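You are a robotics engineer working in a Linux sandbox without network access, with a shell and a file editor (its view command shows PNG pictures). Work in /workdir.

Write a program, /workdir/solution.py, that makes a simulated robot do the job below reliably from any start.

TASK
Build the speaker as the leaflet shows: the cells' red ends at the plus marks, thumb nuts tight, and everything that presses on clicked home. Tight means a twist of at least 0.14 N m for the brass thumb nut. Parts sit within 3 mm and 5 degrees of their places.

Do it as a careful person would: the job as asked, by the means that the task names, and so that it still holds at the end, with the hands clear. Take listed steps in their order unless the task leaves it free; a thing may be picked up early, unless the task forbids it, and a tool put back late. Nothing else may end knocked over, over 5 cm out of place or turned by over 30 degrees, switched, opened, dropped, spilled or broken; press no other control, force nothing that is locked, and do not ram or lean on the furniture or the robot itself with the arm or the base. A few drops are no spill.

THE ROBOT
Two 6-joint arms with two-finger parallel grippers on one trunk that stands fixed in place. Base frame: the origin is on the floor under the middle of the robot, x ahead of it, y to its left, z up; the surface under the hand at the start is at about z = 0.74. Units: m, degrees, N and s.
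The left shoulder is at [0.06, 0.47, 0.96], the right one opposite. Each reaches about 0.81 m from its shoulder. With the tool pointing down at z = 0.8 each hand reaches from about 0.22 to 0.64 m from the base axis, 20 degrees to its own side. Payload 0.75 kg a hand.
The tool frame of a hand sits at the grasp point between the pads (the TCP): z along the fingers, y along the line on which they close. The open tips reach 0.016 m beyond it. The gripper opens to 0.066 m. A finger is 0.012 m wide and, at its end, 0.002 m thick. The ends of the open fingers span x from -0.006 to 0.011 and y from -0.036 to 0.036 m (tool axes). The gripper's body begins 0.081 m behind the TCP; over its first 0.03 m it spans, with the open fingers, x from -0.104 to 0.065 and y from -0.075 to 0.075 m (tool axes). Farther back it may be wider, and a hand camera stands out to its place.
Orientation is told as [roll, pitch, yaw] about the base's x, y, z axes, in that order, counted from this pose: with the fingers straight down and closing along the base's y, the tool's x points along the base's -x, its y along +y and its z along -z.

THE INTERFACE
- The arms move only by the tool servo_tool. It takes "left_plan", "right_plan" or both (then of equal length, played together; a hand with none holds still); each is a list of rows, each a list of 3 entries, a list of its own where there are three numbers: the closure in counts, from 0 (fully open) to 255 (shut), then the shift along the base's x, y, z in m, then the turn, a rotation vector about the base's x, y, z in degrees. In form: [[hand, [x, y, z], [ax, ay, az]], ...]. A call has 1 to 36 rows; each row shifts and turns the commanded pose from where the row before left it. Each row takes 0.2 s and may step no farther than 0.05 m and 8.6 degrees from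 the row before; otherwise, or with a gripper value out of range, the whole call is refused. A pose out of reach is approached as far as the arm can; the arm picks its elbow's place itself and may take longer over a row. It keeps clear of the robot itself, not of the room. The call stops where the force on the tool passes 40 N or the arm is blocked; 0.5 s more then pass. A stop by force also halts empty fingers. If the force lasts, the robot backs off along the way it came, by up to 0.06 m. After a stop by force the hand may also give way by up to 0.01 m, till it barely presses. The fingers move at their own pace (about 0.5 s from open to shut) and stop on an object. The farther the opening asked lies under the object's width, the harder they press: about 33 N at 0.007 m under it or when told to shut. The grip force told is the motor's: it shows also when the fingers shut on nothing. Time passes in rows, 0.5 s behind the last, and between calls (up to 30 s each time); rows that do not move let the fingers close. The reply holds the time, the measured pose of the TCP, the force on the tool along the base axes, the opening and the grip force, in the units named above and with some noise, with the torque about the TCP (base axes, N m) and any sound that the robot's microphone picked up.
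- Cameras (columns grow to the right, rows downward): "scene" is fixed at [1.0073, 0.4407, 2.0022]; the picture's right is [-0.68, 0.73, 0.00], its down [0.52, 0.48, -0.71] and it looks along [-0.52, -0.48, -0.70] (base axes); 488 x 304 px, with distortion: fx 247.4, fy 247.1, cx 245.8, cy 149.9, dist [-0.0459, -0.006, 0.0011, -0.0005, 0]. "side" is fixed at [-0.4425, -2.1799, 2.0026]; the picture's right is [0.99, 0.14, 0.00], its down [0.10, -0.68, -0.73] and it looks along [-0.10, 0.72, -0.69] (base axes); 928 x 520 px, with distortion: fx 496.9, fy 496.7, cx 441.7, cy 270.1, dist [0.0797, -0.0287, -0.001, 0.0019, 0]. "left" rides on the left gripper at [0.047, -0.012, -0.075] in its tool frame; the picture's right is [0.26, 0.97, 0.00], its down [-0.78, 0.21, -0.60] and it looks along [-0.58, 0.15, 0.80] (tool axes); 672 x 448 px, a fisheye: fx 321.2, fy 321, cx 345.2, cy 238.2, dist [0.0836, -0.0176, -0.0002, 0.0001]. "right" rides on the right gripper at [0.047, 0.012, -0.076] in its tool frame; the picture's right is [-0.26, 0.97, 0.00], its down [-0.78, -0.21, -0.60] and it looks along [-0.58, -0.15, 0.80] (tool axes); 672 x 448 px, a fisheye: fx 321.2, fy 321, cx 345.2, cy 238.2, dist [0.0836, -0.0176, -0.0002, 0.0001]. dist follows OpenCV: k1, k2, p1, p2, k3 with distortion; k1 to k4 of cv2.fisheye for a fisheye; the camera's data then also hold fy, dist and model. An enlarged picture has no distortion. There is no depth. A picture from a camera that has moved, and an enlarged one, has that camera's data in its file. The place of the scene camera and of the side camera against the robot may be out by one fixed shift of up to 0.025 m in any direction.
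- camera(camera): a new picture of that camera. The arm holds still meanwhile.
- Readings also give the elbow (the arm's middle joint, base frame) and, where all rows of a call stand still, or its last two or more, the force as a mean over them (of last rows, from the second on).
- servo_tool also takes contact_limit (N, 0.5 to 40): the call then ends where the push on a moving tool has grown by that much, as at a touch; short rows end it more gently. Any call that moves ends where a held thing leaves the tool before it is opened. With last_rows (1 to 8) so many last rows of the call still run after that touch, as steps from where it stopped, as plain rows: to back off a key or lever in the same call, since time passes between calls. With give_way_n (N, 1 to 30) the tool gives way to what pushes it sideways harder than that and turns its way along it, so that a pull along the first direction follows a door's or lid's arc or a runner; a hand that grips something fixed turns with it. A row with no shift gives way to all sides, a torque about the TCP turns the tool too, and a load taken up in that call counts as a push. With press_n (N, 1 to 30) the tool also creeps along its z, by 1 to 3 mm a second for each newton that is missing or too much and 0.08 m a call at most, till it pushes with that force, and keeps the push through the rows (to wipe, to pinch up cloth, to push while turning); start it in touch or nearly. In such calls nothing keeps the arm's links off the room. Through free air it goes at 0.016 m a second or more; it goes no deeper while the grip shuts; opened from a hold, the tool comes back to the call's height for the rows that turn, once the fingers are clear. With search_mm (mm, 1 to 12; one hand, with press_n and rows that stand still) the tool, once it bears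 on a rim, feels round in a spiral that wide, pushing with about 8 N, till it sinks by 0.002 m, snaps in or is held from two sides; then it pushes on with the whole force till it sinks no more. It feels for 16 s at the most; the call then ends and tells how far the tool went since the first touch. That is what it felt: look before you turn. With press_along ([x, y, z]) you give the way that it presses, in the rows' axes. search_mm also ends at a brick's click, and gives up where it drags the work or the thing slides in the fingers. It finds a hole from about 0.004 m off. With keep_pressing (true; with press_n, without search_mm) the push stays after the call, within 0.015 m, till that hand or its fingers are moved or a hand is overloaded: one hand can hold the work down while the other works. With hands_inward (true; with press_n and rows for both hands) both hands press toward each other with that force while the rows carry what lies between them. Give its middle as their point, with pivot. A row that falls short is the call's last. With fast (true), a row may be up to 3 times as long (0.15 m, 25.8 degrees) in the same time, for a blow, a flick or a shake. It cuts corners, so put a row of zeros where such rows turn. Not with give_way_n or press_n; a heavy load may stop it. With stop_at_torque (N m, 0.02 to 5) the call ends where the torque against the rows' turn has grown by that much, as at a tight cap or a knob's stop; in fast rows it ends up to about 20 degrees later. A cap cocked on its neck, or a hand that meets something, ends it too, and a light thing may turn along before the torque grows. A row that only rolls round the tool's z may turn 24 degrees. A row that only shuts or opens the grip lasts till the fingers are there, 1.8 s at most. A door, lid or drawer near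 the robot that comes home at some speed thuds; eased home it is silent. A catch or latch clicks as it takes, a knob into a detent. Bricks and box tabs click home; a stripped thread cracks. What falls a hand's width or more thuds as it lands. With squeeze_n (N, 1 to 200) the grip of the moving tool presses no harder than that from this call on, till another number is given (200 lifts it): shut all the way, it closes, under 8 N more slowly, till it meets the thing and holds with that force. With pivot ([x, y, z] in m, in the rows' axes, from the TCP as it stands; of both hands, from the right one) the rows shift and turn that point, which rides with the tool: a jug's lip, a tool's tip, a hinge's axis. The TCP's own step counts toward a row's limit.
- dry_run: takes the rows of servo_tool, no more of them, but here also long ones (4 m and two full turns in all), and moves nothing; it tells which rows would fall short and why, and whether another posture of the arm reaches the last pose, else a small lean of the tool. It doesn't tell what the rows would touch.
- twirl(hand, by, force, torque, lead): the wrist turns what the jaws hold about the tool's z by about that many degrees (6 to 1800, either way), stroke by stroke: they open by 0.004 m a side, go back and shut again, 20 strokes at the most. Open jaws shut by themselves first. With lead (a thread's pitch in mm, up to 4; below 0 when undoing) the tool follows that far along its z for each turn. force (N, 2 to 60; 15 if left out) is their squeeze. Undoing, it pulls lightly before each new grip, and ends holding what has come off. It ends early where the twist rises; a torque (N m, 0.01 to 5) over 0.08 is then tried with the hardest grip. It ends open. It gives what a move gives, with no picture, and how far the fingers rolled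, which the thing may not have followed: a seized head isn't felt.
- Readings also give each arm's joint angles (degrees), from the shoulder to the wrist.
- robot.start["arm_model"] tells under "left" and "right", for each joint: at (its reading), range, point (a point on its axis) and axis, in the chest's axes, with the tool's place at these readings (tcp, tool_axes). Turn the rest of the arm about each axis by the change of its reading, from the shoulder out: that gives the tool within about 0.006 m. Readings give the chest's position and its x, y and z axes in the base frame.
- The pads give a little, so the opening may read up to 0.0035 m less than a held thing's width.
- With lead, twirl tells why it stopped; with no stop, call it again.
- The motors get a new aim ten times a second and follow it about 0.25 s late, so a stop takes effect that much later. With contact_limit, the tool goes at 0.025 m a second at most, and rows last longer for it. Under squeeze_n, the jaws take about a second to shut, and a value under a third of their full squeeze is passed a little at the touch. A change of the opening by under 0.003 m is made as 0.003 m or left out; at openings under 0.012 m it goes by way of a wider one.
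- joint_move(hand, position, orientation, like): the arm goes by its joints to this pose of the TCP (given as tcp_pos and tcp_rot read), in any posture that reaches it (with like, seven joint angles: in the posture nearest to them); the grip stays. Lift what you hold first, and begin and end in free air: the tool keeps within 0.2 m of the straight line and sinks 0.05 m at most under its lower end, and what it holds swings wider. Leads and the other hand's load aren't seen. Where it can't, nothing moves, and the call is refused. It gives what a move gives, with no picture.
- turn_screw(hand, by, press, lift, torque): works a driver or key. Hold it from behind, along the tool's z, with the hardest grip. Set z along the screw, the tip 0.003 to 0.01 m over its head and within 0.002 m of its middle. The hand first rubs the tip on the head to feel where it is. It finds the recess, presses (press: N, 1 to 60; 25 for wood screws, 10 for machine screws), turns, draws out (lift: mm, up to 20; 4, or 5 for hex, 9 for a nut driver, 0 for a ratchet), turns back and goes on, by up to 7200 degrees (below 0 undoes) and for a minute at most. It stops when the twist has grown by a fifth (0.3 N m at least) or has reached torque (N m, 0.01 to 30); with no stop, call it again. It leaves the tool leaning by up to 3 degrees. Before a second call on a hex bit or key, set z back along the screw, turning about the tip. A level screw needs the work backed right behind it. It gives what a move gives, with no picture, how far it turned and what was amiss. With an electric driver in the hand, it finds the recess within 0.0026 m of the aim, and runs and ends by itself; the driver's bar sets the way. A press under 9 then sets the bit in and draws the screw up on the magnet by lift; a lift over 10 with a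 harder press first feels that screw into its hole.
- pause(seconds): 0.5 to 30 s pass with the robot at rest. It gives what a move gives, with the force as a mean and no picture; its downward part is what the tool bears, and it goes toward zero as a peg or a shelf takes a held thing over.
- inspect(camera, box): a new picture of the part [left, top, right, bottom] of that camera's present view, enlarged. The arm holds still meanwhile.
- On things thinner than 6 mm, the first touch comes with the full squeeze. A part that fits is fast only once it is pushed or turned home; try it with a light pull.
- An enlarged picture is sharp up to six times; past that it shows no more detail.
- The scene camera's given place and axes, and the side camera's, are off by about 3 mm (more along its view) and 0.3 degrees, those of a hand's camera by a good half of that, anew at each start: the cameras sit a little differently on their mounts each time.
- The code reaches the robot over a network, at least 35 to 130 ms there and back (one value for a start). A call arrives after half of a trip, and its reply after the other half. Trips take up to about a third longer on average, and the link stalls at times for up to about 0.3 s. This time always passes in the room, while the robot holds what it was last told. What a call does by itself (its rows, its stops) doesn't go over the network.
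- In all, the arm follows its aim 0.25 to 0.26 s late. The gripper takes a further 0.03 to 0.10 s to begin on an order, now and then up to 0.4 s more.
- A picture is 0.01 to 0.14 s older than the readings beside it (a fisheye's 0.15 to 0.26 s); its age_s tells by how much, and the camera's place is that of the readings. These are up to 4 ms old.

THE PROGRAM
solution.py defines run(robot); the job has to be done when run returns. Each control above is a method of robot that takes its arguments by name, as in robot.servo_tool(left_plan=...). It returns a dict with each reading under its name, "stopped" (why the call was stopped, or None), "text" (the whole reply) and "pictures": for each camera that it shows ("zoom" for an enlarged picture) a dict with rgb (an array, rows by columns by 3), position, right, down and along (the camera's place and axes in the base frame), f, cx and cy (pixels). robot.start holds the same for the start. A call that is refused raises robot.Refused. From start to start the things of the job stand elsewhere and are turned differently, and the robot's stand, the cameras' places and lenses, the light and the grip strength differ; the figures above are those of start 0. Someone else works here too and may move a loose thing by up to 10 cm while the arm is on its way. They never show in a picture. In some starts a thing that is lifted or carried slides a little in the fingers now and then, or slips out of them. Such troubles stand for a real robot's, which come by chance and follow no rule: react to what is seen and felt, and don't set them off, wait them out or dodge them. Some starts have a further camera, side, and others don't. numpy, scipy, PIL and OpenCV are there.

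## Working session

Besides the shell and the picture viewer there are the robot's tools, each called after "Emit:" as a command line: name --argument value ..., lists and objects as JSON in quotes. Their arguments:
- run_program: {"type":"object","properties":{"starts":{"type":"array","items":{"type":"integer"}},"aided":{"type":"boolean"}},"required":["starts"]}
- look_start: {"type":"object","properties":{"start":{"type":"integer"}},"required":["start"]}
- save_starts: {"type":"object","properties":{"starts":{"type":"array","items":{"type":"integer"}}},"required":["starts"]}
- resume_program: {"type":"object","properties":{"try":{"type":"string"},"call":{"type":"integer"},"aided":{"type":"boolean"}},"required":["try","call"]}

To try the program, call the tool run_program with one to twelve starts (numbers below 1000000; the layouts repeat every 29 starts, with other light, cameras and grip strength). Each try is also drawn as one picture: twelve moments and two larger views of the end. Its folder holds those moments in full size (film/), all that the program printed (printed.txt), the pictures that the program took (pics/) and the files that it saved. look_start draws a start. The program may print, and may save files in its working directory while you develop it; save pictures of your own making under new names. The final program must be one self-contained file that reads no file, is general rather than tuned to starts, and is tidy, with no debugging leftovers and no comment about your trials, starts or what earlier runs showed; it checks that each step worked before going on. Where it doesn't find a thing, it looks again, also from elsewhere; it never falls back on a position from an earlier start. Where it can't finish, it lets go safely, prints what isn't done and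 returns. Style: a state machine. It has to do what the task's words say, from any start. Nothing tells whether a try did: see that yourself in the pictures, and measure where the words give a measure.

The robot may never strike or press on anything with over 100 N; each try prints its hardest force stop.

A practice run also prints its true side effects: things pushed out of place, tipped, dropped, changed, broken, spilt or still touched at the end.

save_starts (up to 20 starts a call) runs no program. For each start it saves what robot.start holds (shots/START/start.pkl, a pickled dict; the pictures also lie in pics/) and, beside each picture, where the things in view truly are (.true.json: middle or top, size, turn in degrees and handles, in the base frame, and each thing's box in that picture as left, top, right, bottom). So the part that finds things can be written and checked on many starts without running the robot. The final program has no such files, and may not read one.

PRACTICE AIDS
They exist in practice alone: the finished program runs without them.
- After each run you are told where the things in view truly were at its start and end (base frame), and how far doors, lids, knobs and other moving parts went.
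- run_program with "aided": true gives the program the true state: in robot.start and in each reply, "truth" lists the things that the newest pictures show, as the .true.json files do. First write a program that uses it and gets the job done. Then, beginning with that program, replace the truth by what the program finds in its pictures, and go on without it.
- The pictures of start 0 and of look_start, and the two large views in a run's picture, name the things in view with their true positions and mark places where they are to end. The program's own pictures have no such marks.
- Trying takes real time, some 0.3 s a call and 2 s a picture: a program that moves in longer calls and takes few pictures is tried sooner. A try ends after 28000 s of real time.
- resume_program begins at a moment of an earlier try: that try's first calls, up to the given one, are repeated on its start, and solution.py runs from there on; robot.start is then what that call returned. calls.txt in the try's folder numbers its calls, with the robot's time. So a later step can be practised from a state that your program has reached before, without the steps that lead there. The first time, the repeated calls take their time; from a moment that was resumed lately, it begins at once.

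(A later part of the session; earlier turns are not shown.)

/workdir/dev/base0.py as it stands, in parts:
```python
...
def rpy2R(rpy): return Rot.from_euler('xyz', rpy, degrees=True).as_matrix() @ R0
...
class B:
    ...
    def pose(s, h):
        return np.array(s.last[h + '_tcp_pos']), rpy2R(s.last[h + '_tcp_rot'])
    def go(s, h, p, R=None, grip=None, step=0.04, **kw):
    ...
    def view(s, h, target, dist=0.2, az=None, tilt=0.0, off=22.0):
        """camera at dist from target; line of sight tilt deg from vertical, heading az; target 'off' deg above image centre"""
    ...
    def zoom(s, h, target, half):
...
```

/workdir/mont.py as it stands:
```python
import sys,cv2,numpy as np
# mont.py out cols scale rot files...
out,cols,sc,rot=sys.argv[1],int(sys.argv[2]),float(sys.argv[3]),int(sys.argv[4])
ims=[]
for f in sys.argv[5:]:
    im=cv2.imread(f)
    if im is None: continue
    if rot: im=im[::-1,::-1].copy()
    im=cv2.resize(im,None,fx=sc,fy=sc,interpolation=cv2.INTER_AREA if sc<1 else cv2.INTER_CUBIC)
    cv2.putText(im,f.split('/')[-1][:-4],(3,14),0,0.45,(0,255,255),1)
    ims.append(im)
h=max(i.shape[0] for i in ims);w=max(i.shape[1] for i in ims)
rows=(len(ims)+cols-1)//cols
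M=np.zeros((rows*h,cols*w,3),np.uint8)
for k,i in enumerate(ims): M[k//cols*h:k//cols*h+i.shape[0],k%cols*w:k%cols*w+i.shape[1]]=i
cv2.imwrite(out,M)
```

View /tmp/right.png

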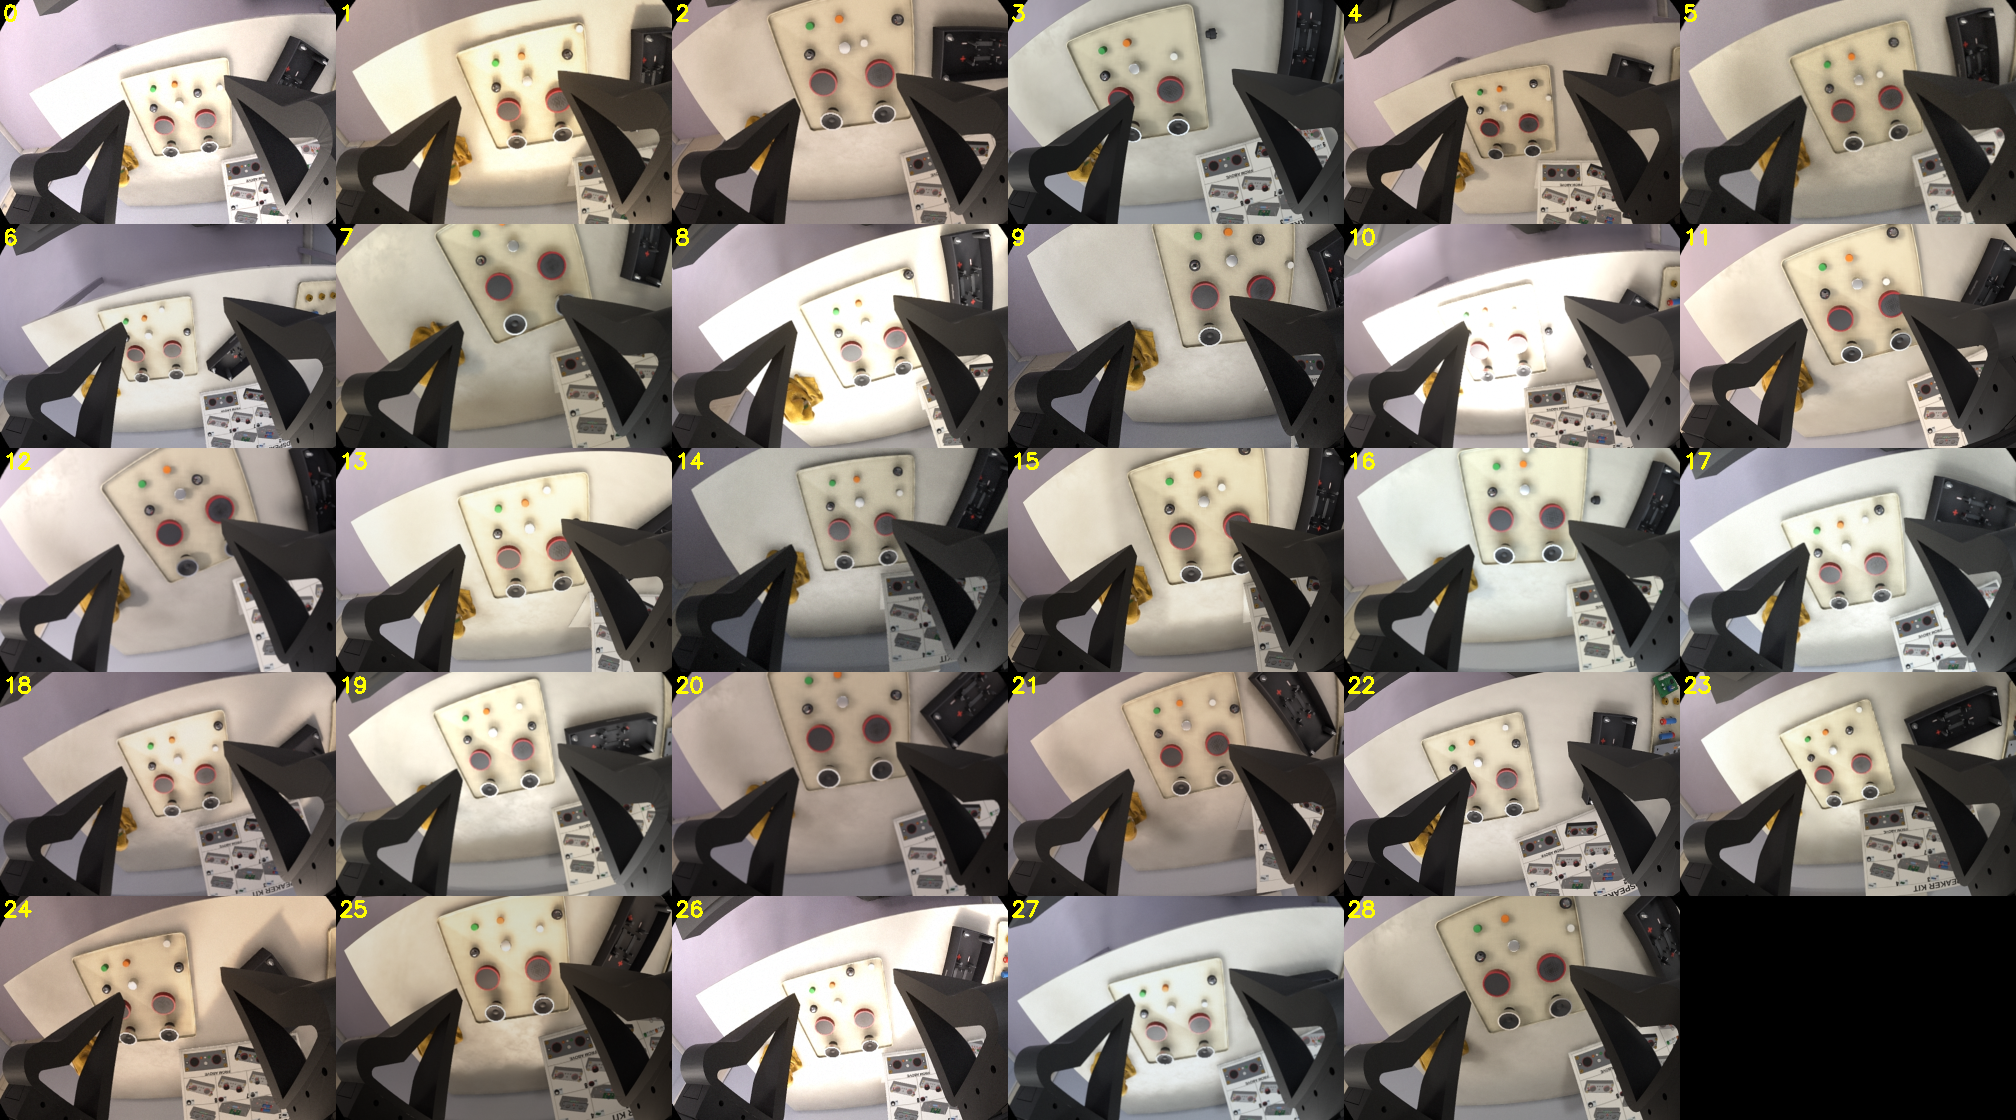

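View /tmp/left.png

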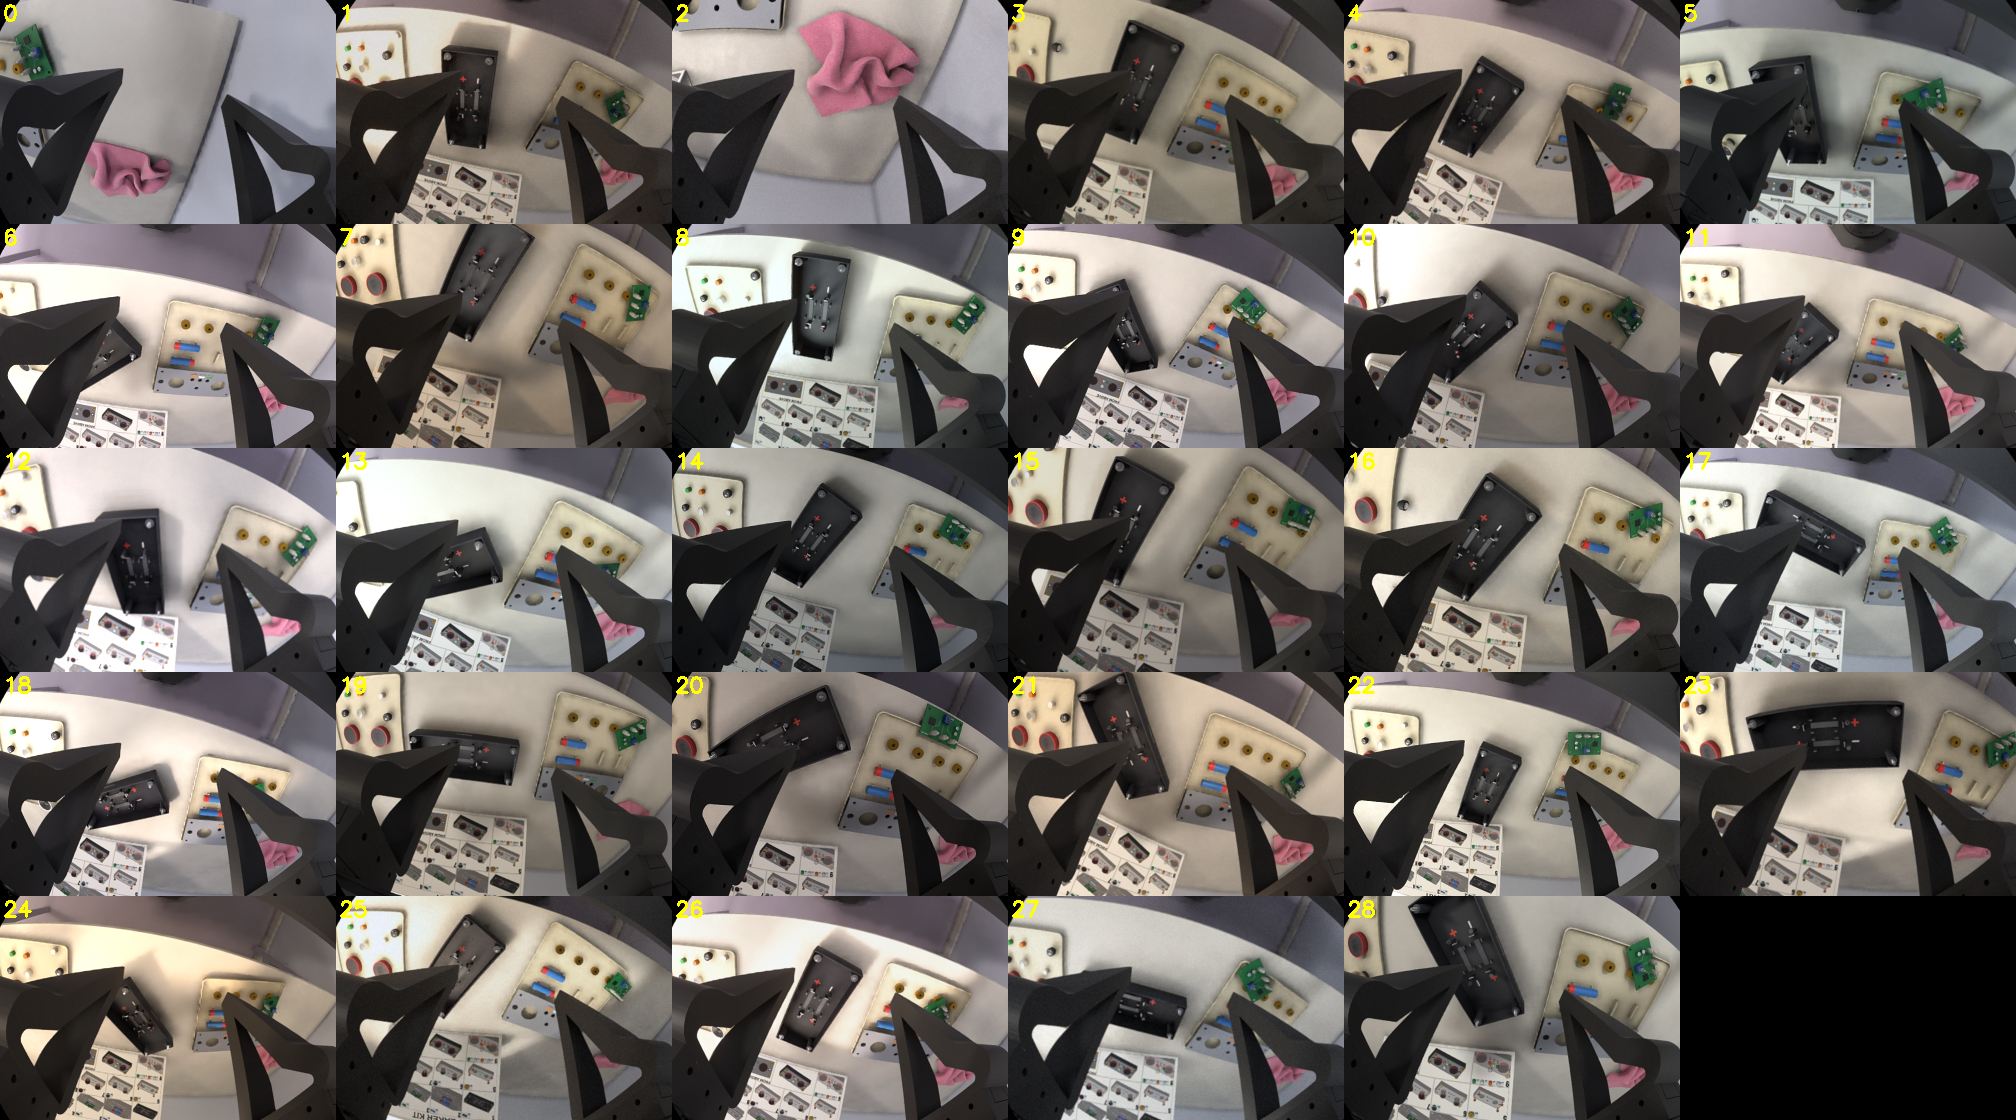

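```bash
cd /workdir
cat dev/base0.py > solution.py; cat >> solution.py <<'E'
def run(robot):
    b = B(robot)
    h='right'
    R=rpy2R([0,0,45])
    b.go(h,[0.45,-0.08,0.88],R); b.go(h,[0.45,-0.08,0.88],R)
    log=[]
    def st(rows,tag):
        r=robot.servo_tool(right_plan=rows); b.last=r
        log.append((tag,rows,r[h+'_tcp_pos'],r[h+'_tcp_rot'],r[h+'_force'],r[h+'_joint angles'],r['time']))
    Z=[0,[0,0,0],[0,0,0]]
    st([Z],'0'); st([Z]*10,'0')
    u=np.array([.707,.707,0]); v=np.array([-.707,.707,0]); w=np.array([0,0,1.])
    for nm,d in (('u',u),('v',v),('w',w)):
        for sg,n in ((1,8),(-1,16),(1,8)):
            for i in range(n): st([[0,(d*sg*0.002).tolist(),[0,0,0]]],nm+str(sg))
    pickle.dump(log,open('log.pkl','wb'))
E
```

```text
(no output)
```

Emit:
run_program --starts '[2]'

```text
start 2: the program ran to its end; ended at 79 s after 100 calls; force stops 0; side effects: none; picture: runs/007_start2/film.png
truly, at the start (base frame, m): speaker shell middle [0.371, -0.114, 0.77], turned 89.0 degrees; amplifier board middle [0.31, 0.345, 0.768], turned 3.0 degrees; speaker front panel middle [0.45, 0.229, 0.76], turned -89.0 degrees; speaker driver middle [0.481, -0.365, 0.763], turned -92.0 degrees; speaker driver middle [0.477, -0.485, 0.763], turned -92.0 degrees; lithium cell middle [0.373, 0.16, 0.753], turned -89.0 degrees; lithium cell middle [0.325, 0.16, 0.753], turned -89.0 degrees; round grille middle [0.396, -0.363, 0.752], turned 88.0 degrees; tweeter middle [0.293, -0.317, 0.755], turned -60.0 degrees; round grille middle [0.392, -0.483, 0.752], turned 88.0 degrees; tweeter middle [0.325, -0.491, 0.755], turned 88.0 degrees; volume knob middle [0.327, -0.421, 0.753], turned 88.0 degrees; green button cap middle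 [0.273, -0.474, 0.751], turned 88.0 degrees; white button cap middle [0.326, -0.384, 0.751], turned 147.0 degrees; orange button cap middle [0.274, -0.419, 0.751], turned 88.0 degrees; pink towel middle [0.56, 0.531, 0.757], its own corners [[0.584, 0.545, 0.743], [0.489, 0.617, 0.744], [0.503, 0.39, 0.743], [0.693, 0.463, 0.745]], 43% lying open
truly, at the end (base frame, m): speaker shell middle [0.371, -0.114, 0.77], turned 89.0 degrees; amplifier board middle [0.31, 0.345, 0.768], turned 3.0 degrees; speaker front panel middle [0.45, 0.229, 0.76], turned -89.0 degrees; speaker driver middle [0.481, -0.365, 0.763], turned -92.0 degrees; speaker driver middle [0.477, -0.485, 0.763], turned -92.0 degrees; lithium cell middle [0.373, 0.16, 0.753], turned -89.0 degrees; lithium cell middle [0.325, 0.16, 0.753], turned -89.0 degrees; brass thumb nut middle [0.262, 0.256, 0.75], turned 91.0 degrees; brass thumb nut middle [0.263, 0.198, 0.75], turned 91.0 degrees; brass thumb nut middle [0.263, 0.14, 0.75], turned 91.0 degrees; round grille middle [0.396, -0.363, 0.752], turned 88.0 degrees; tweeter middle [0.293, -0.317, 0.755], turned -60.0 degrees; round grille middle [0.392, -0.483, 0.752], turned 88.0 degrees; tweeter middle [0.325, -0.491, 0.755], turned 88.0 degrees; volume knob middle [0.327, -0.421, 0.753], turned 88.0 degrees; pink towel middle [0.56, 0.531, 0.757], its own corners [[0.584, 0.545, 0.743], [0.489, 0.617, 0.744], [0.503, 0.39, 0.743], [0.693, 0.463, 0.745]], 43% lying open
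go right [ 0.45 -0.08  0.88] [ 0.  0. 45.] -> [0.4485, -0.0845, 0.8757] [0.2, 0.5, 44.6] [-10.5, -9.4, -1.3] None []
go right [ 0.45 -0.08  0.88] [ 0.  0. 45.] -> [0.4514, -0.0795, 0.8793] [0.0, -0.2, 45.2] [-11.6, -11.8, -1.0] None []
```

```bash
cd /workdir; python3 - <<'E'
import pickle,numpy as np
L=pickle.load(open('runs/007_start2/log.pkl','rb'))
A=np.array([[.707,.707,0],[-.707,.707,0],[0,0,1]])
p0=np.array(L[0][2]); c=np.zeros(3)
for i,(t,rows,p,r,f,j,tm) in enumerate(L):
    c+=np.sum([x[1] for x in rows],0)
    if i<36 or i%2: print(t,np.round(A@c*1000).astype(int),np.round(A@(np.array(p)-p0)*1000,1),r,np.round(A@f).astype(int), j if i%8==1 else '')
E
```

```text
0 [0 0 0] [0. 0. 0.] [0.0, -0.2, 45.3] [-16  -1  -1] 
0 [0 0 0] [0.  0.1 0.3] [0.0, -0.2, 45.3] [-12   0  -1] [45.0, 45.7, 0.0, 53.5, 0.0, 80.7, -0.3]
u1 [2 0 0] [ 2.4 -0.   0.6] [-0.1, -0.2, 45.3] [-16  -1  -1] 
u1 [4 0 0] [ 4.7  0.1 -0.5] [-0.1, -0.1, 45.3] [-16   0  -2] 
u1 [6 0 0] [7.1 0.3 0.2] [-0.1, -0.2, 45.3] [-17   0  -1] 
u1 [8 0 0] [9.5 0.4 0. ] [-0.1, -0.2, 45.3] [-17   0   0] 
u1 [10  0  0] [10.9  0.4 -0.4] [-0.1, -0.1, 45.3] [-17   0  -2] 
u1 [12  0  0] [13.5  0.6  0.3] [-0.1, -0.2, 45.3] [-18   0  -1] 
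u1 [14  0  0] [15.1  0.6 -0.5] [-0.1, -0.2, 45.3] [-18  -1   0] 
u1 [16  0  0] [17.8  0.8 -0.1] [-0.1, -0.1, 45.3] [-19   1  -2] [45.1, 51.3, 0.0, 42.9, -0.1, 85.7, -0.3]
u-1 [14  0  0] [17.4  0.6 -1.2] [-0.1, 0.0, 45.3] [ 8 -1  3] 
u-1 [12  0  0] [13.8  0.8 -8.7] [-0.1, 0.8, 45.3] [16  0  1] 
u-1 [10  0  0] [ 10.4   0.6 -15.1] [-0.1, 1.4, 45.3] [22 -1 -1] 
u-1 [8 0 0] [  7.6   0.6 -14.5] [-0.1, 1.4, 45.3] [22  0 -1] 
u-1 [6 0 0] [  5.9   0.7 -14.5] [-0.1, 1.4, 45.4] [22  0 -1] 
u-1 [4 0 0] [  4.7   0.4 -13.9] [-0.1, 1.3, 45.4] [22  0 -2] 
u-1 [2 0 0] [  2.3   0.6 -13.5] [-0.1, 1.4, 45.4] [21  0 -2] 
u-1 [0 0 0] [  0.5   0.5 -13.8] [-0.1, 1.3, 45.4] [21  0 -2] [45.1, 48.0, 0.0, 51.9, -0.1, 81.5, -0.3]
u-1 [-2  0  0] [ -1.4   0.6 -14. ] [-0.1, 1.3, 45.4] [21  0 -1] 
u-1 [-4  0  0] [ -3.8   1.  -14.1] [-0.1, 1.3, 45.4] [20  0 -2] 
u-1 [-6  0  0] [ -5.7   0.8 -13.5] [-0.1, 1.3, 45.4] [20  0 -2] 
u-1 [-8  0  0] [ -8.1   0.5 -13.2] [-0.1, 1.3, 45.4] [20 -1 -1] 
u-1 [-10   0   0] [ -9.3   0.7 -13. ] [-0.1, 1.3, 45.4] [20  0 -1] 
u-1 [-12   0   0] [-11.2   0.8 -12.9] [-0.1, 1.2, 45.4] [19  0 -2] 
u-1 [-14   0   0] [-13.5   0.8 -12. ] [-0.1, 1.2, 45.4] [19  0 -1] 
u-1 [-16   0   0] [-15.8   0.6 -12.3] [-0.1, 1.3, 45.4] [19  0 -2] [45.1, 43.6, 0.0, 59.8, -0.1, 78.0, -0.3]
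u1 [-14   0   0] [-15.7   0.7 -12. ] [-0.1, 1.3, 45.4] [-2  0 -4] 
u1 [-12   0   0] [-12.2   1.   -6.5] [-0.1, 0.6, 45.4] [-7  0 -4] 
u1 [-10   0   0] [-9.5  0.9 -2.7] [-0.1, 0.1, 45.4] [-13   0  -1] 
u1 [-8  0  0] [-6.1  1.   0.2] [-0.1, -0.2, 45.4] [-15   0  -1] 
u1 [-6  0  0] [-4.   1.1  0.9] [-0.1, -0.2, 45.4] [-16   0  -1] 
u1 [-4  0  0] [-2.8  0.9  0.6] [-0.1, -0.2, 45.4] [-15   0  -1] 
u1 [-2  0  0] [-1.2  0.9  0. ] [-0.1, -0.2, 45.4] [-16   0  -2] 
u1 [0 0 0] [ 1.4  1.  -0.4] [-0.1, -0.2, 45.4] [-15   0  -2] [45.1, 46.1, 0.0, 52.7, -0.1, 81.0, -0.3]
v1 [0 2 0] [1.6 1.1 0.5] [-0.1, -0.2, 45.4] [-13   0   0] 
v1 [0 4 0] [1.8 3.2 0.2] [-0.1, -0.2, 45.4] [-16   0  -1] 
v1 [0 8 0] [1.7 7.9 0.1] [-0.1, -0.1, 45.5] [-14   0  -1] 
v1 [ 0 12  0] [ 1.8 11.2 -0.5] [-0.1, -0.1, 45.5] [-16  -1   0] 
v1 [ 0 16  0] [ 1.8 14.8  0.1] [-0.1, -0.1, 45.5] [-16  -1  -1] [46.6, 46.3, 0.0, 52.3, -0.1, 81.3, 1.1]
v-1 [ 0 12  0] [ 1.7 14.8  0.7] [-0.1, -0.2, 45.4] [-5  0  0] 
v-1 [0 8 0] [ 2.1 10.5  0.5] [-0.1, -0.1, 45.4] [-5  0  1] 
v-1 [0 4 0] [2.1 6.4 0.2] [-0.1, -0.1, 45.4] [-5  0  1] 
v-1 [0 0 0] [ 2.8  3.  -0.1] [-0.1, -0.1, 45.4] [-9  1 -1] [45.3, 46.5, 0.0, 52.0, -0.2, 81.4, -0.1]
v-1 [ 0 -4  0] [ 2.6 -1.3 -1.1] [-0.2, -0.1, 45.4] [6 1 3] 
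v-1 [ 0 -8  0] [ 1.9 -6.6 -2. ] [-0.1, 0.1, 45.4] [3 0 2] 
v-1 [  0 -12   0] [ 1.7 -9.3 -2. ] [-0.1, 0.1, 45.4] [2 1 1] 
v-1 [  0 -16   0] [  1.8 -12.9  -2. ] [-0.1, 0.1, 45.4] [1 1 1] [43.7, 46.6, 0.0, 52.2, -0.2, 81.3, -1.8]
v1 [  0 -12   0] [  1.8 -12.2  -2.4] [-0.1, 0.1, 45.5] [8 0 2] 
v1 [ 0 -8  0] [ 1.2 -8.1 -2.7] [-0.1, 0.2, 45.5] [9 0 1] 
v1 [ 0 -4  0] [ 1.3 -4.  -2.9] [-0.2, 0.2, 45.5] [-5  0  0] 
v1 [0 0 0] [ 1.3 -0.6 -2.7] [-0.2, 0.2, 45.5] [-2  0  0] [45.0, 46.6, 0.0, 52.4, -0.2, 81.3, -0.5]
w1 [0 0 4] [ 0.2  0.6 -2.5] [-0.2, 0.5, 45.5] [-8  0 -3] 
w1 [0 0 8] [0.6 0.6 0.4] [-0.2, 0.5, 45.5] [-1  0 -2] 
w1 [ 0  0 12] [1.  0.4 4.3] [-0.2, 0.6, 45.5] [-3  0 -2] 
w1 [ 0  0 16] [0.5 0.5 5.8] [-0.2, 0.8, 45.5] [-6  0 -3] [45.1, 46.6, 0.0, 50.7, -0.2, 83.6, -0.4]
w-1 [ 0  0 12] [1.1 0.6 6.2] [-0.2, 0.6, 45.5] [6 0 2] 
w-1 [0 0 8] [1.9 0.4 4.2] [-0.2, 0.3, 45.5] [11  1  2] 
w-1 [0 0 4] [2.7 0.7 4.1] [-0.2, 0.0, 45.5] [3 0 2] 
w-1 [0 0 0] [3.5 0.7 3.2] [-0.2, -0.3, 45.5] [1 0 4] [45.1, 46.5, 0.0, 51.3, -0.2, 81.9, -0.4]
w-1 [ 0  0 -4] [ 3.3  0.7 -1.5] [-0.2, -0.3, 45.5] [ 4 -1  3] 
w-1 [ 0  0 -8] [ 2.8  0.8 -5. ] [-0.2, -0.3, 45.5] [3 1 4] 
w-1 [  0   0 -12] [ 2.2  0.9 -9. ] [-0.2, -0.4, 45.5] [4 0 2] 
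w-1 [  0   0 -16] [  2.8   0.8 -11.5] [-0.2, -0.4, 45.5] [0 0 4] [45.1, 46.8, 0.0, 53.6, -0.2, 79.2, -0.4]
w1 [  0   0 -12] [  2.6   0.8 -11.8] [-0.2, -0.4, 45.5] [-2  0  0] 
w1 [ 0  0 -8] [  0.6   0.7 -11.5] [-0.2, 0.3, 45.5] [-12   1  -2] 
w1 [ 0  0 -4] [ 0.7  0.8 -9.1] [-0.2, 0.3, 45.5] [-12  -1  -3] 
w1 [0 0 0] [-0.1  0.9 -7.3] [-0.2, 0.6, 45.5] [-8  0 -1] [45.1, 46.9, 0.0, 52.7, -0.2, 81.1, -0.4]
```

```bash
cd /workdir; python3 - <<'E'
import pickle,numpy as np
from scipy.spatial.transform import Rotation as Rot
R0=np.diag([-1.,1,-1])
def fk(m,q):
    T=np.eye(4); T[:3,:3]=np.array(m['tool_axes']).T; T[:3,3]=m['tcp']
    for j in reversed(range(7)):
        a=np.array(m['axis'][j]); 
        if not a.any(): continue
        R=Rot.from_rotvec(a/np.linalg.norm(a)*np.radians(q[j]-m['at'][j])).as_matrix(); p=np.array(m['point'][j])
        A=np.eye(4);A[:3,:3]=R;A[:3,3]=p-R@p; T=A@T
    T[2,3]+=0.96
    return T
np.set_printoptions(precision=4,suppress=True,linewidth=200)
for s in (0,2,5):
  S=pickle.load(open(f'shots/{s}/start.pkl','rb'))
  for h in ('left','right'):
    m=S['arm_model'][h]
    T=fk(m,[0]*7); print(s,h,T[:3].ravel())
    Rt=Rot.from_euler('xyz',S[h+'_tcp_rot'],degrees=True).as_matrix()@R0
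    p=S['pictures'][h]
    print('   mount',Rt.T@(p['position']-S[h+'_tcp_pos']),(Rt.T@np.array([p['right'],p['down'],p['along']]).T).T.ravel())
S=pickle.load(open(f'shots/2/start.pkl','rb'));m=S['arm_model']['right']
L=pickle.load(open('runs/007_start2/log.pkl','rb'))
for t,rows,p,r,f,j,tm in L[::15]: print((fk(m,j)[:3,3]-p)*1000)
# zero-pose joint frames
for h in ('left','right'):
  m=S['arm_model'][h]; A=np.eye(4)
  for j in range(7):
    a=np.array(m['axis'][j]);p=np.array(m['point'][j])
    print(h,j,A[:3,:3]@p+A[:3,3],A[:3,:3]@a)
    if a.any():
        R=Rot.from_rotvec(a/np.linalg.norm(a)*np.radians(-m['at'][j])).as_matrix();B=np.eye(4);B[:3,:3]=R;B[:3,3]=p-R@p;A=A@B
E
```

```text
0 left [ 1.      0.0009 -0.0007  0.1194 -0.0008  1.      0.0001  0.47    0.0007 -0.      1.      1.7597]
   mount [ 0.0478 -0.0125 -0.0748] [ 0.2554  0.9669  0.001  -0.776   0.2055 -0.5963 -0.5768  0.1514  0.8028]
0 right [ 1.     -0.001  -0.0008  0.1194  0.0009  1.     -0.     -0.47    0.0008  0.0001  1.      1.7597]
   mount [ 0.047   0.0113 -0.0755] [-0.2561  0.9667  0.0004 -0.7757 -0.2053 -0.5966 -0.5767 -0.1531  0.8025]
2 left [ 1.      0.0007 -0.0008  0.1194 -0.0007  1.     -0.      0.47    0.0008  0.      1.      1.7598]
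   mount [ 0.0468 -0.0132 -0.075 ] [ 0.2568  0.9665  0.0005 -0.7763  0.2066 -0.5955 -0.5757  0.1525  0.8033]
2 right [ 1.     -0.0007 -0.0007  0.1195  0.0007  1.     -0.0001 -0.47    0.0007  0.      1.      1.7597]
   mount [ 0.046   0.0137 -0.0754] [-0.2554  0.9668  0.0012 -0.7758 -0.2042 -0.597  -0.577  -0.1535  0.8022]
5 left [ 1.      0.0008 -0.0007  0.1196 -0.0008  1.     -0.      0.4699  0.0007 -0.      1.      1.7597]
   mount [ 0.047  -0.0133 -0.0747] [ 0.2582  0.9661  0.0003 -0.7749  0.2073 -0.5971 -0.5768  0.1539  0.8022]
5 right [ 1.     -0.001  -0.0008  0.1195  0.001   1.     -0.     -0.47    0.0008  0.      1.      1.7598]
   mount [ 0.0461  0.0127 -0.0757] [-0.2537  0.9673  0.     -0.7762 -0.2035 -0.5968 -0.5772 -0.1516  0.8024]
[-0.0197  0.243  -0.2207]
[-0.3102  0.2409 -0.1579]
[0.416  0.0493 0.1561]
[-0.1978 -0.1564 -0.7631]
[ 0.233  -0.3332 -0.2167]
[-0.1461 -0.294   0.359 ]
[ 0.1337 -0.4007 -0.1748]
left 0 [ 0.06    0.47   -0.0481] [ 0.  0. -1.]
left 1 [ 0.06  0.47 -0.  ] [-0.  1.  0.]
left 2 [ 0.06  0.47 -0.  ] [0. 0. 0.]
left 3 [0.1195 0.47   0.3   ] [-0.  1. -0.]
left 4 [0.1195 0.47   0.5   ] [ 0.0001 -0.0001 -1.    ]
left 5 [0.1195 0.4701 0.6   ] [-0.0001  1.     -0.    ]
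left 6 [0.1195 0.47   0.7048] [ 0.  0. -1.]
right 0 [ 0.06  -0.47  -0.048] [0. 0. 1.]
right 1 [ 0.06 -0.47  0.  ] [0. 1. 0.]
right 2 [ 0.06 -0.47  0.  ] [0. 0. 0.]
right 3 [ 0.1196 -0.47    0.3   ] [0. 1. 0.]
right 4 [ 0.1196 -0.47    0.5   ] [ 0.     -0.0001  1.    ]
right 5 [ 0.1196 -0.47    0.6   ] [-0.0001  1.      0.0001]
right 6 [ 0.1196 -0.47    0.7047] [ 0.0001 -0.0001  1.    ]
```

```bash
cd /workdir; python3 - <<'E'
import pickle,numpy as np,cv2
from scipy.spatial.transform import Rotation as Rot
R0=np.diag([-1.,1,-1])
np.set_printoptions(precision=2,suppress=True,linewidth=200)
h='right'; ims=[]
for s in range(12):
    S=pickle.load(open(f'shots/{s}/start.pkl','rb'))
    Rt=Rot.from_euler('xyz',S[h+'_tcp_rot'],degrees=True).as_matrix()@R0
    p=S['pictures'][h]
    print(s,1000*Rt.T@(p['position']-S[h+'_tcp_pos']),p['f'],p['cx'],p['cy'],p['dist'],S[h+'_opening'])
    a=cv2.resize(p['rgb'][180:230,225:275,::-1],None,fx=3,fy=3,interpolation=cv2.INTER_NEAREST)
    b=cv2.resize(p['rgb'][130:180,430:480,::-1],None,fx=3,fy=3,interpolation=cv2.INTER_NEAREST)
    for i in (a,b): i[75,:]=(0,0,255); i[:,75]=(0,0,255)
    ims.append(np.vstack([a,b]))
cv2.imwrite('/tmp/a.png',np.vstack([np.hstack(ims[:6]),np.hstack(ims[6:])]))
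E
```

```text
0 [ 46.97  11.35 -75.53] 321.2 345.2 238.2 [ 0.08 -0.02 -0.    0.  ] 0.066
1 [ 47.11  11.02 -75.47] 321.2 345.2 238.2 [ 0.08 -0.02 -0.    0.  ] 0.066
2 [ 46.03  13.7  -75.44] 321.2 345.2 238.2 [ 0.08 -0.02 -0.    0.  ] 0.066
3 [ 48.58  13.01 -75.63] 321.2 345.2 238.2 [ 0.08 -0.02 -0.    0.  ] 0.066
4 [ 46.88  13.34 -75.54] 321.2 345.2 238.2 [ 0.08 -0.02 -0.    0.  ] 0.0659
5 [ 46.13  12.74 -75.69] 321.2 345.2 238.2 [ 0.08 -0.02 -0.    0.  ] 0.0661
6 [ 48.14  12.54 -74.99] 321.2 345.2 238.2 [ 0.08 -0.02 -0.    0.  ] 0.0659
7 [ 48.25  12.1  -75.39] 321.2 345.2 238.2 [ 0.08 -0.02 -0.    0.  ] 0.066
8 [ 48.15  12.21 -75.51] 321.2 345.2 238.2 [ 0.08 -0.02 -0.    0.  ] 0.066
9 [ 48.36  13.38 -75.25] 321.2 345.2 238.2 [ 0.08 -0.02 -0.    0.  ] 0.066
10 [ 46.55  11.34 -75.36] 321.2 345.2 238.2 [ 0.08 -0.02 -0.    0.  ] 0.066
11 [ 46.49  13.54 -75.17] 321.2 345.2 238.2 [ 0.08 -0.02 -0.    0.  ] 0.066
```

View /tmp/a.png

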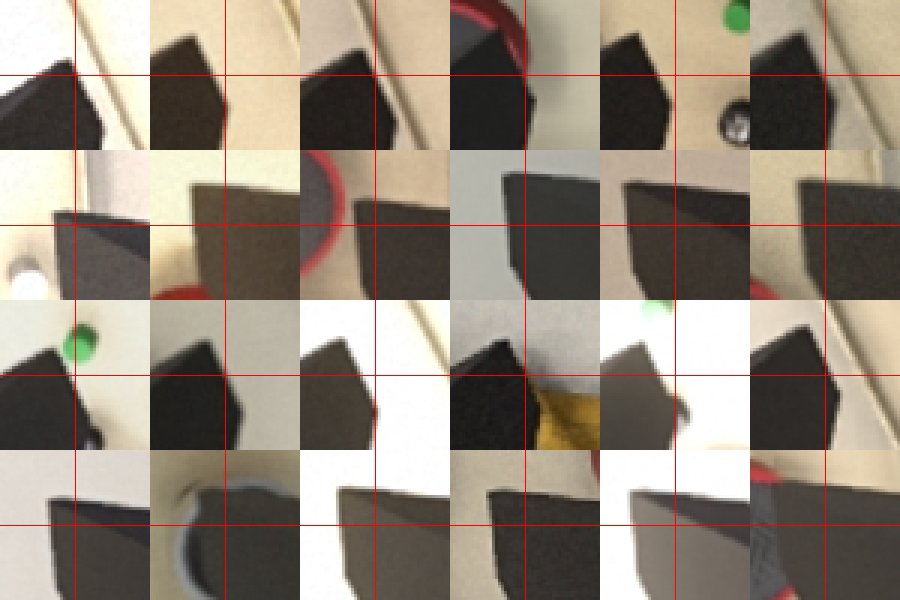

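```bash
cd /workdir; cat dev/base0.py > solution.py; cat >> solution.py <<'E'
def run(robot):
    b = B(robot)
    T={t['name']:t for t in robot.start['truth']}
    P=np.array(T['speaker front panel']['centre'])
    rng=np.random.default_rng(1)
    log=[]
    h='left'
    def shot():
        r=b.zoom(h,P,0.145)
        log.append(({k:v for k,v in b.last.items() if k not in('pictures','truth','text')},r['pictures']['zoom']))
    az0=np.degrees(np.arctan2(P[1]-0.47,P[0]-0.06))
    views=[(0,10,.25),(30,10,.25),(60,10,.25),(90,10,.25),(130,10,.25),(60,30,.25),(20,40,.25),(0,50,.25),(0,25,.33),(-30,40,.25),(-30,10,.25),(-60,10,.25),(-90,10,.25),(-130,10,.25),(-60,30,.25),(0,30,.22),(0,-5,.25),(0,10,.3),(0,10,.25)]
    for a,t,d in views:
        b.view(h,P,d,az=az0+a,tilt=t); shot()
    p,R=b.pose(h)
    for d in ([0,.01,0],[0,.01,0],[0,-.01,0],[0,-.01,0],[.01,0,0],[.01,0,0],[-.01,0,0],[-.01,0,0],[0,0,.02],[0,0,-.02],[0,0,-.02]):
        b.last=robot.servo_tool(left_plan=[[0,d,[0,0,0]]]); shot()
    pickle.dump((robot.start['arm_model'],T,log),open('log.pkl','wb'))
    import sys; print('\n'*2000)
E
```

```text
(no output)
```

Emit:
run_program --starts '[2,19,15]' --aided true

```text
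start 2: the program ran to its end; ended at 56 s after 79 calls; force stops 0; side effects: none; picture: runs/008_start2/film.png
truly, at the start (base frame, m): speaker shell middle [0.371, -0.114, 0.77], turned 89.0 degrees; amplifier board middle [0.31, 0.345, 0.768], turned 3.0 degrees; speaker front panel middle [0.45, 0.229, 0.76], turned -89.0 degrees; speaker driver middle [0.481, -0.365, 0.763], turned -92.0 degrees; speaker driver middle [0.477, -0.485, 0.763], turned -92.0 degrees; lithium cell middle [0.373, 0.16, 0.753], turned -89.0 degrees; lithium cell middle [0.325, 0.16, 0.753], turned -89.0 degrees; round grille middle [0.396, -0.363, 0.752], turned 88.0 degrees; tweeter middle [0.293, -0.317, 0.755], turned -60.0 degrees; round grille middle [0.392, -0.483, 0.752], turned 88.0 degrees; tweeter middle [0.325, -0.491, 0.755], turned 88.0 degrees; volume knob middle [0.327, -0.421, 0.753], turned 88.0 degrees; green button cap middle [0.273, -0.474, 0.751], turned 88.0 degrees; white button cap middle [0.326, -0.384, 0.751], turned 147.0 degrees; orange button cap middle [0.274, -0.419, 0.751], turned 88.0 degrees; pink towel middle [0.56, 0.531, 0.757], its own corners [[0.584, 0.545, 0.743], [0.489, 0.617, 0.744], [0.503, 0.39, 0.743], [0.693, 0.463, 0.745]], 43% lying open
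truly, at the end (base frame, m): speaker shell middle [0.371, -0.114, 0.77], turned 89.0 degrees; amplifier board middle [0.31, 0.345, 0.768], turned 3.0 degrees; speaker front panel middle [0.45, 0.229, 0.76], turned -89.0 degrees; speaker driver middle [0.481, -0.365, 0.763], turned -92.0 degrees; speaker driver middle [0.477, -0.485, 0.763], turned -92.0 degrees; lithium cell middle [0.373, 0.16, 0.753], turned -89.0 degrees; lithium cell middle [0.325, 0.16, 0.753], turned -89.0 degrees; round grille middle [0.396, -0.363, 0.752], turned 88.0 degrees; tweeter middle [0.293, -0.317, 0.755], turned -60.0 degrees; round grille middle [0.392, -0.483, 0.752], turned 88.0 degrees; tweeter middle [0.325, -0.491, 0.755], turned 88.0 degrees; volume knob middle [0.327, -0.421, 0.753], turned 88.0 degrees; green button cap middle [0.273, -0.474, 0.751], turned 88.0 degrees; white button cap middle [0.326, -0.384, 0.751], turned 147.0 degrees; orange button cap middle [0.274, -0.419, 0.751], turned 88.0 degrees; cream panel tray middle [0.36, 0.228, 0.749], turned -89.0 degrees
 0. 526. 300.] 1.33 times; it has an f, cx and cy of its own
zoom [136.   0. 519. 288.] 1.32 times; it has an f, cx and cy of its own
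zoom [134.   0. 529. 310.] 1.27 times; it has an f, cx and cy of its own
zoom [143.   0. 535. 321.] 1.29 times; it has an f, cx and cy of its own
zoom [156.   0. 522. 309.] 1.40 times; it has an f, cx and cy of its own
zoom [150.   0. 528. 307.] 1.35 times; it has an f, cx and cy of its own
zoom [137.   0. 540. 321.] 1.24 times; it has an f, cx and cy of its own

start 19: the program ran to its end; ended at 55 s after 79 calls; force stops 0; side effects: none; picture: runs/008_start19/film.png
truly, at the start (base frame, m): speaker shell middle [0.473, -0.011, 0.77], turned -86.0 degrees; amplifier board middle [0.305, 0.396, 0.77], turned -48.0 degrees; speaker front panel middle [0.499, 0.328, 0.76], turned -84.0 degrees; speaker driver middle [0.542, -0.258, 0.763], turned -89.0 degrees; speaker driver middle [0.543, -0.378, 0.763], turned -89.0 degrees; lithium cell middle [0.429, 0.251, 0.753], turned -84.0 degrees; lithium cell middle [0.381, 0.246, 0.753], turned -84.0 degrees; brass thumb nut middle [0.309, 0.336, 0.75], turned 96.0 degrees; brass thumb nut middle [0.315, 0.278, 0.75], turned 96.0 degrees; brass thumb nut middle [0.321, 0.221, 0.75], turned 96.0 degrees; round grille middle [0.457, -0.259, 0.752], turned 91.0 degrees; tweeter middle [0.399, -0.224, 0.755], turned 97.0 degrees; round grille middle [0.458, -0.379, 0.752], turned 91.0 degrees; tweeter middle [0.391, -0.39, 0.755], turned 91.0 degrees; volume knob middle [0.391, -0.32, 0.753], turned 91.0 degrees; green button cap middle [0.338, -0.376, 0.751], turned 91.0 degrees
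truly, at the end (base frame, m): speaker shell middle [0.473, -0.011, 0.77], turned -86.0 degrees; amplifier board middle [0.305, 0.396, 0.77], turned -48.0 degrees; speaker front panel middle [0.499, 0.328, 0.76], turned -84.0 degrees; speaker driver middle [0.542, -0.258, 0.763], turned -89.0 degrees; speaker driver middle [0.543, -0.378, 0.763], turned -89.0 degrees; lithium cell middle [0.429, 0.251, 0.753], turned -84.0 degrees; lithium cell middle [0.381, 0.246, 0.753], turned -84.0 degrees; brass thumb nut middle [0.309, 0.336, 0.75], turned 96.0 degrees; brass thumb nut middle [0.315, 0.278, 0.75], turned 96.0 degrees; brass thumb nut middle [0.321, 0.221, 0.75], turned 96.0 degrees; round grille middle [0.457, -0.259, 0.752], turned 91.0 degrees; tweeter middle [0.399, -0.224, 0.755], turned 97.0 degrees; round grille middle [0.458, -0.379, 0.752], turned 91.0 degrees; tweeter middle [0.391, -0.39, 0.755], turned 91.0 degrees; volume knob middle [0.391, -0.32, 0.753], turned 91.0 degrees; green button cap middle [0.338, -0.376, 0.751], turned 91.0 degrees
 0. 534. 296.] 1.33 times; it has an f, cx and cy of its own
zoom [146.   0. 529. 284.] 1.32 times; it has an f, cx and cy of its own
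zoom [140.   0. 536. 306.] 1.27 times; it has an f, cx and cy of its own
zoom [147.   0. 540. 318.] 1.28 times; it has an f, cx and cy of its own
zoom [160.   0. 528. 306.] 1.39 times; it has an f, cx and cy of its own
zoom [153.   0. 534. 307.] 1.33 times; it has an f, cx and cy of its own
zoom [142.   0. 546. 319.] 1.23 times; it has an f, cx and cy of its own

start 15: the program ran to its end; ended at 55 s after 79 calls; force stops 0; side effects: none; picture: runs/008_start15/film.png
truly, at the start (base frame, m): speaker shell middle [0.459, -0.013, 0.77], turned 166.0 degrees; amplifier board middle [0.3, 0.355, 0.768], turned 98.0 degrees; speaker front panel middle [0.512, 0.295, 0.76], turned -95.0 degrees; speaker driver middle [0.553, -0.229, 0.763], turned -91.0 degrees; speaker driver middle [0.55, -0.349, 0.763], turned -91.0 degrees; lithium cell middle [0.428, 0.234, 0.753], turned -95.0 degrees; lithium cell middle [0.381, 0.238, 0.753], turned -95.0 degrees; brass thumb nut middle [0.333, 0.398, 0.75], turned 85.0 degrees; brass thumb nut middle [0.322, 0.283, 0.75], turned 85.0 degrees; brass thumb nut middle [0.317, 0.225, 0.75], turned 85.0 degrees; round grille middle [0.468, -0.226, 0.752], turned 89.0 degrees; tweeter middle [0.319, -0.188, 0.755], turned 18.0 degrees; round grille middle [0.465, -0.346, 0.752], turned 89.0 degrees; tweeter middle [0.397, -0.355, 0.755], turned 89.0 degrees; volume knob middle [0.399, -0.285, 0.753], turned 89.0 degrees; green button cap middle [0.345, -0.338, 0.751], turned 89.0 degrees
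truly, at the end (base frame, m): speaker shell middle [0.459, -0.013, 0.77], turned 166.0 degrees; amplifier board middle [0.3, 0.355, 0.768], turned 98.0 degrees; speaker front panel middle [0.512, 0.295, 0.76], turned -95.0 degrees; speaker driver middle [0.553, -0.229, 0.763], turned -91.0 degrees; speaker driver middle [0.55, -0.349, 0.763], turned -91.0 degrees; lithium cell middle [0.428, 0.234, 0.753], turned -95.0 degrees; lithium cell middle [0.381, 0.238, 0.753], turned -95.0 degrees; brass thumb nut middle [0.333, 0.398, 0.75], turned 85.0 degrees; brass thumb nut middle [0.322, 0.283, 0.75], turned 85.0 degrees; brass thumb nut middle [0.317, 0.225, 0.75], turned 85.0 degrees; round grille middle [0.468, -0.226, 0.752], turned 89.0 degrees; tweeter middle [0.319, -0.188, 0.755], turned 18.0 degrees; round grille middle [0.465, -0.346, 0.752], turned 89.0 degrees; tweeter middle [0.397, -0.355, 0.755], turned 89.0 degrees; volume knob middle [0.399, -0.285, 0.753], turned 89.0 degrees; green button cap middle [0.345, -0.338, 0.751], turned 89.0 degrees
 0. 532. 297.] 1.33 times; it has an f, cx and cy of its own
zoom [145.   0. 528. 284.] 1.32 times; it has an f, cx and cy of its own
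zoom [136.   0. 535. 309.] 1.25 times; it has an f, cx and cy of its own
zoom [144.   0. 540. 320.] 1.27 times; it has an f, cx and cy of its own
zoom [157.   0. 527. 309.] 1.38 times; it has an f, cx and cy of its own
zoom [149.   0. 537. 315.] 1.30 times; it has an f, cx and cy of its own
zoom [138.   0. 548. 326.] 1.21 times; it has an f, cx and cy of its own
```

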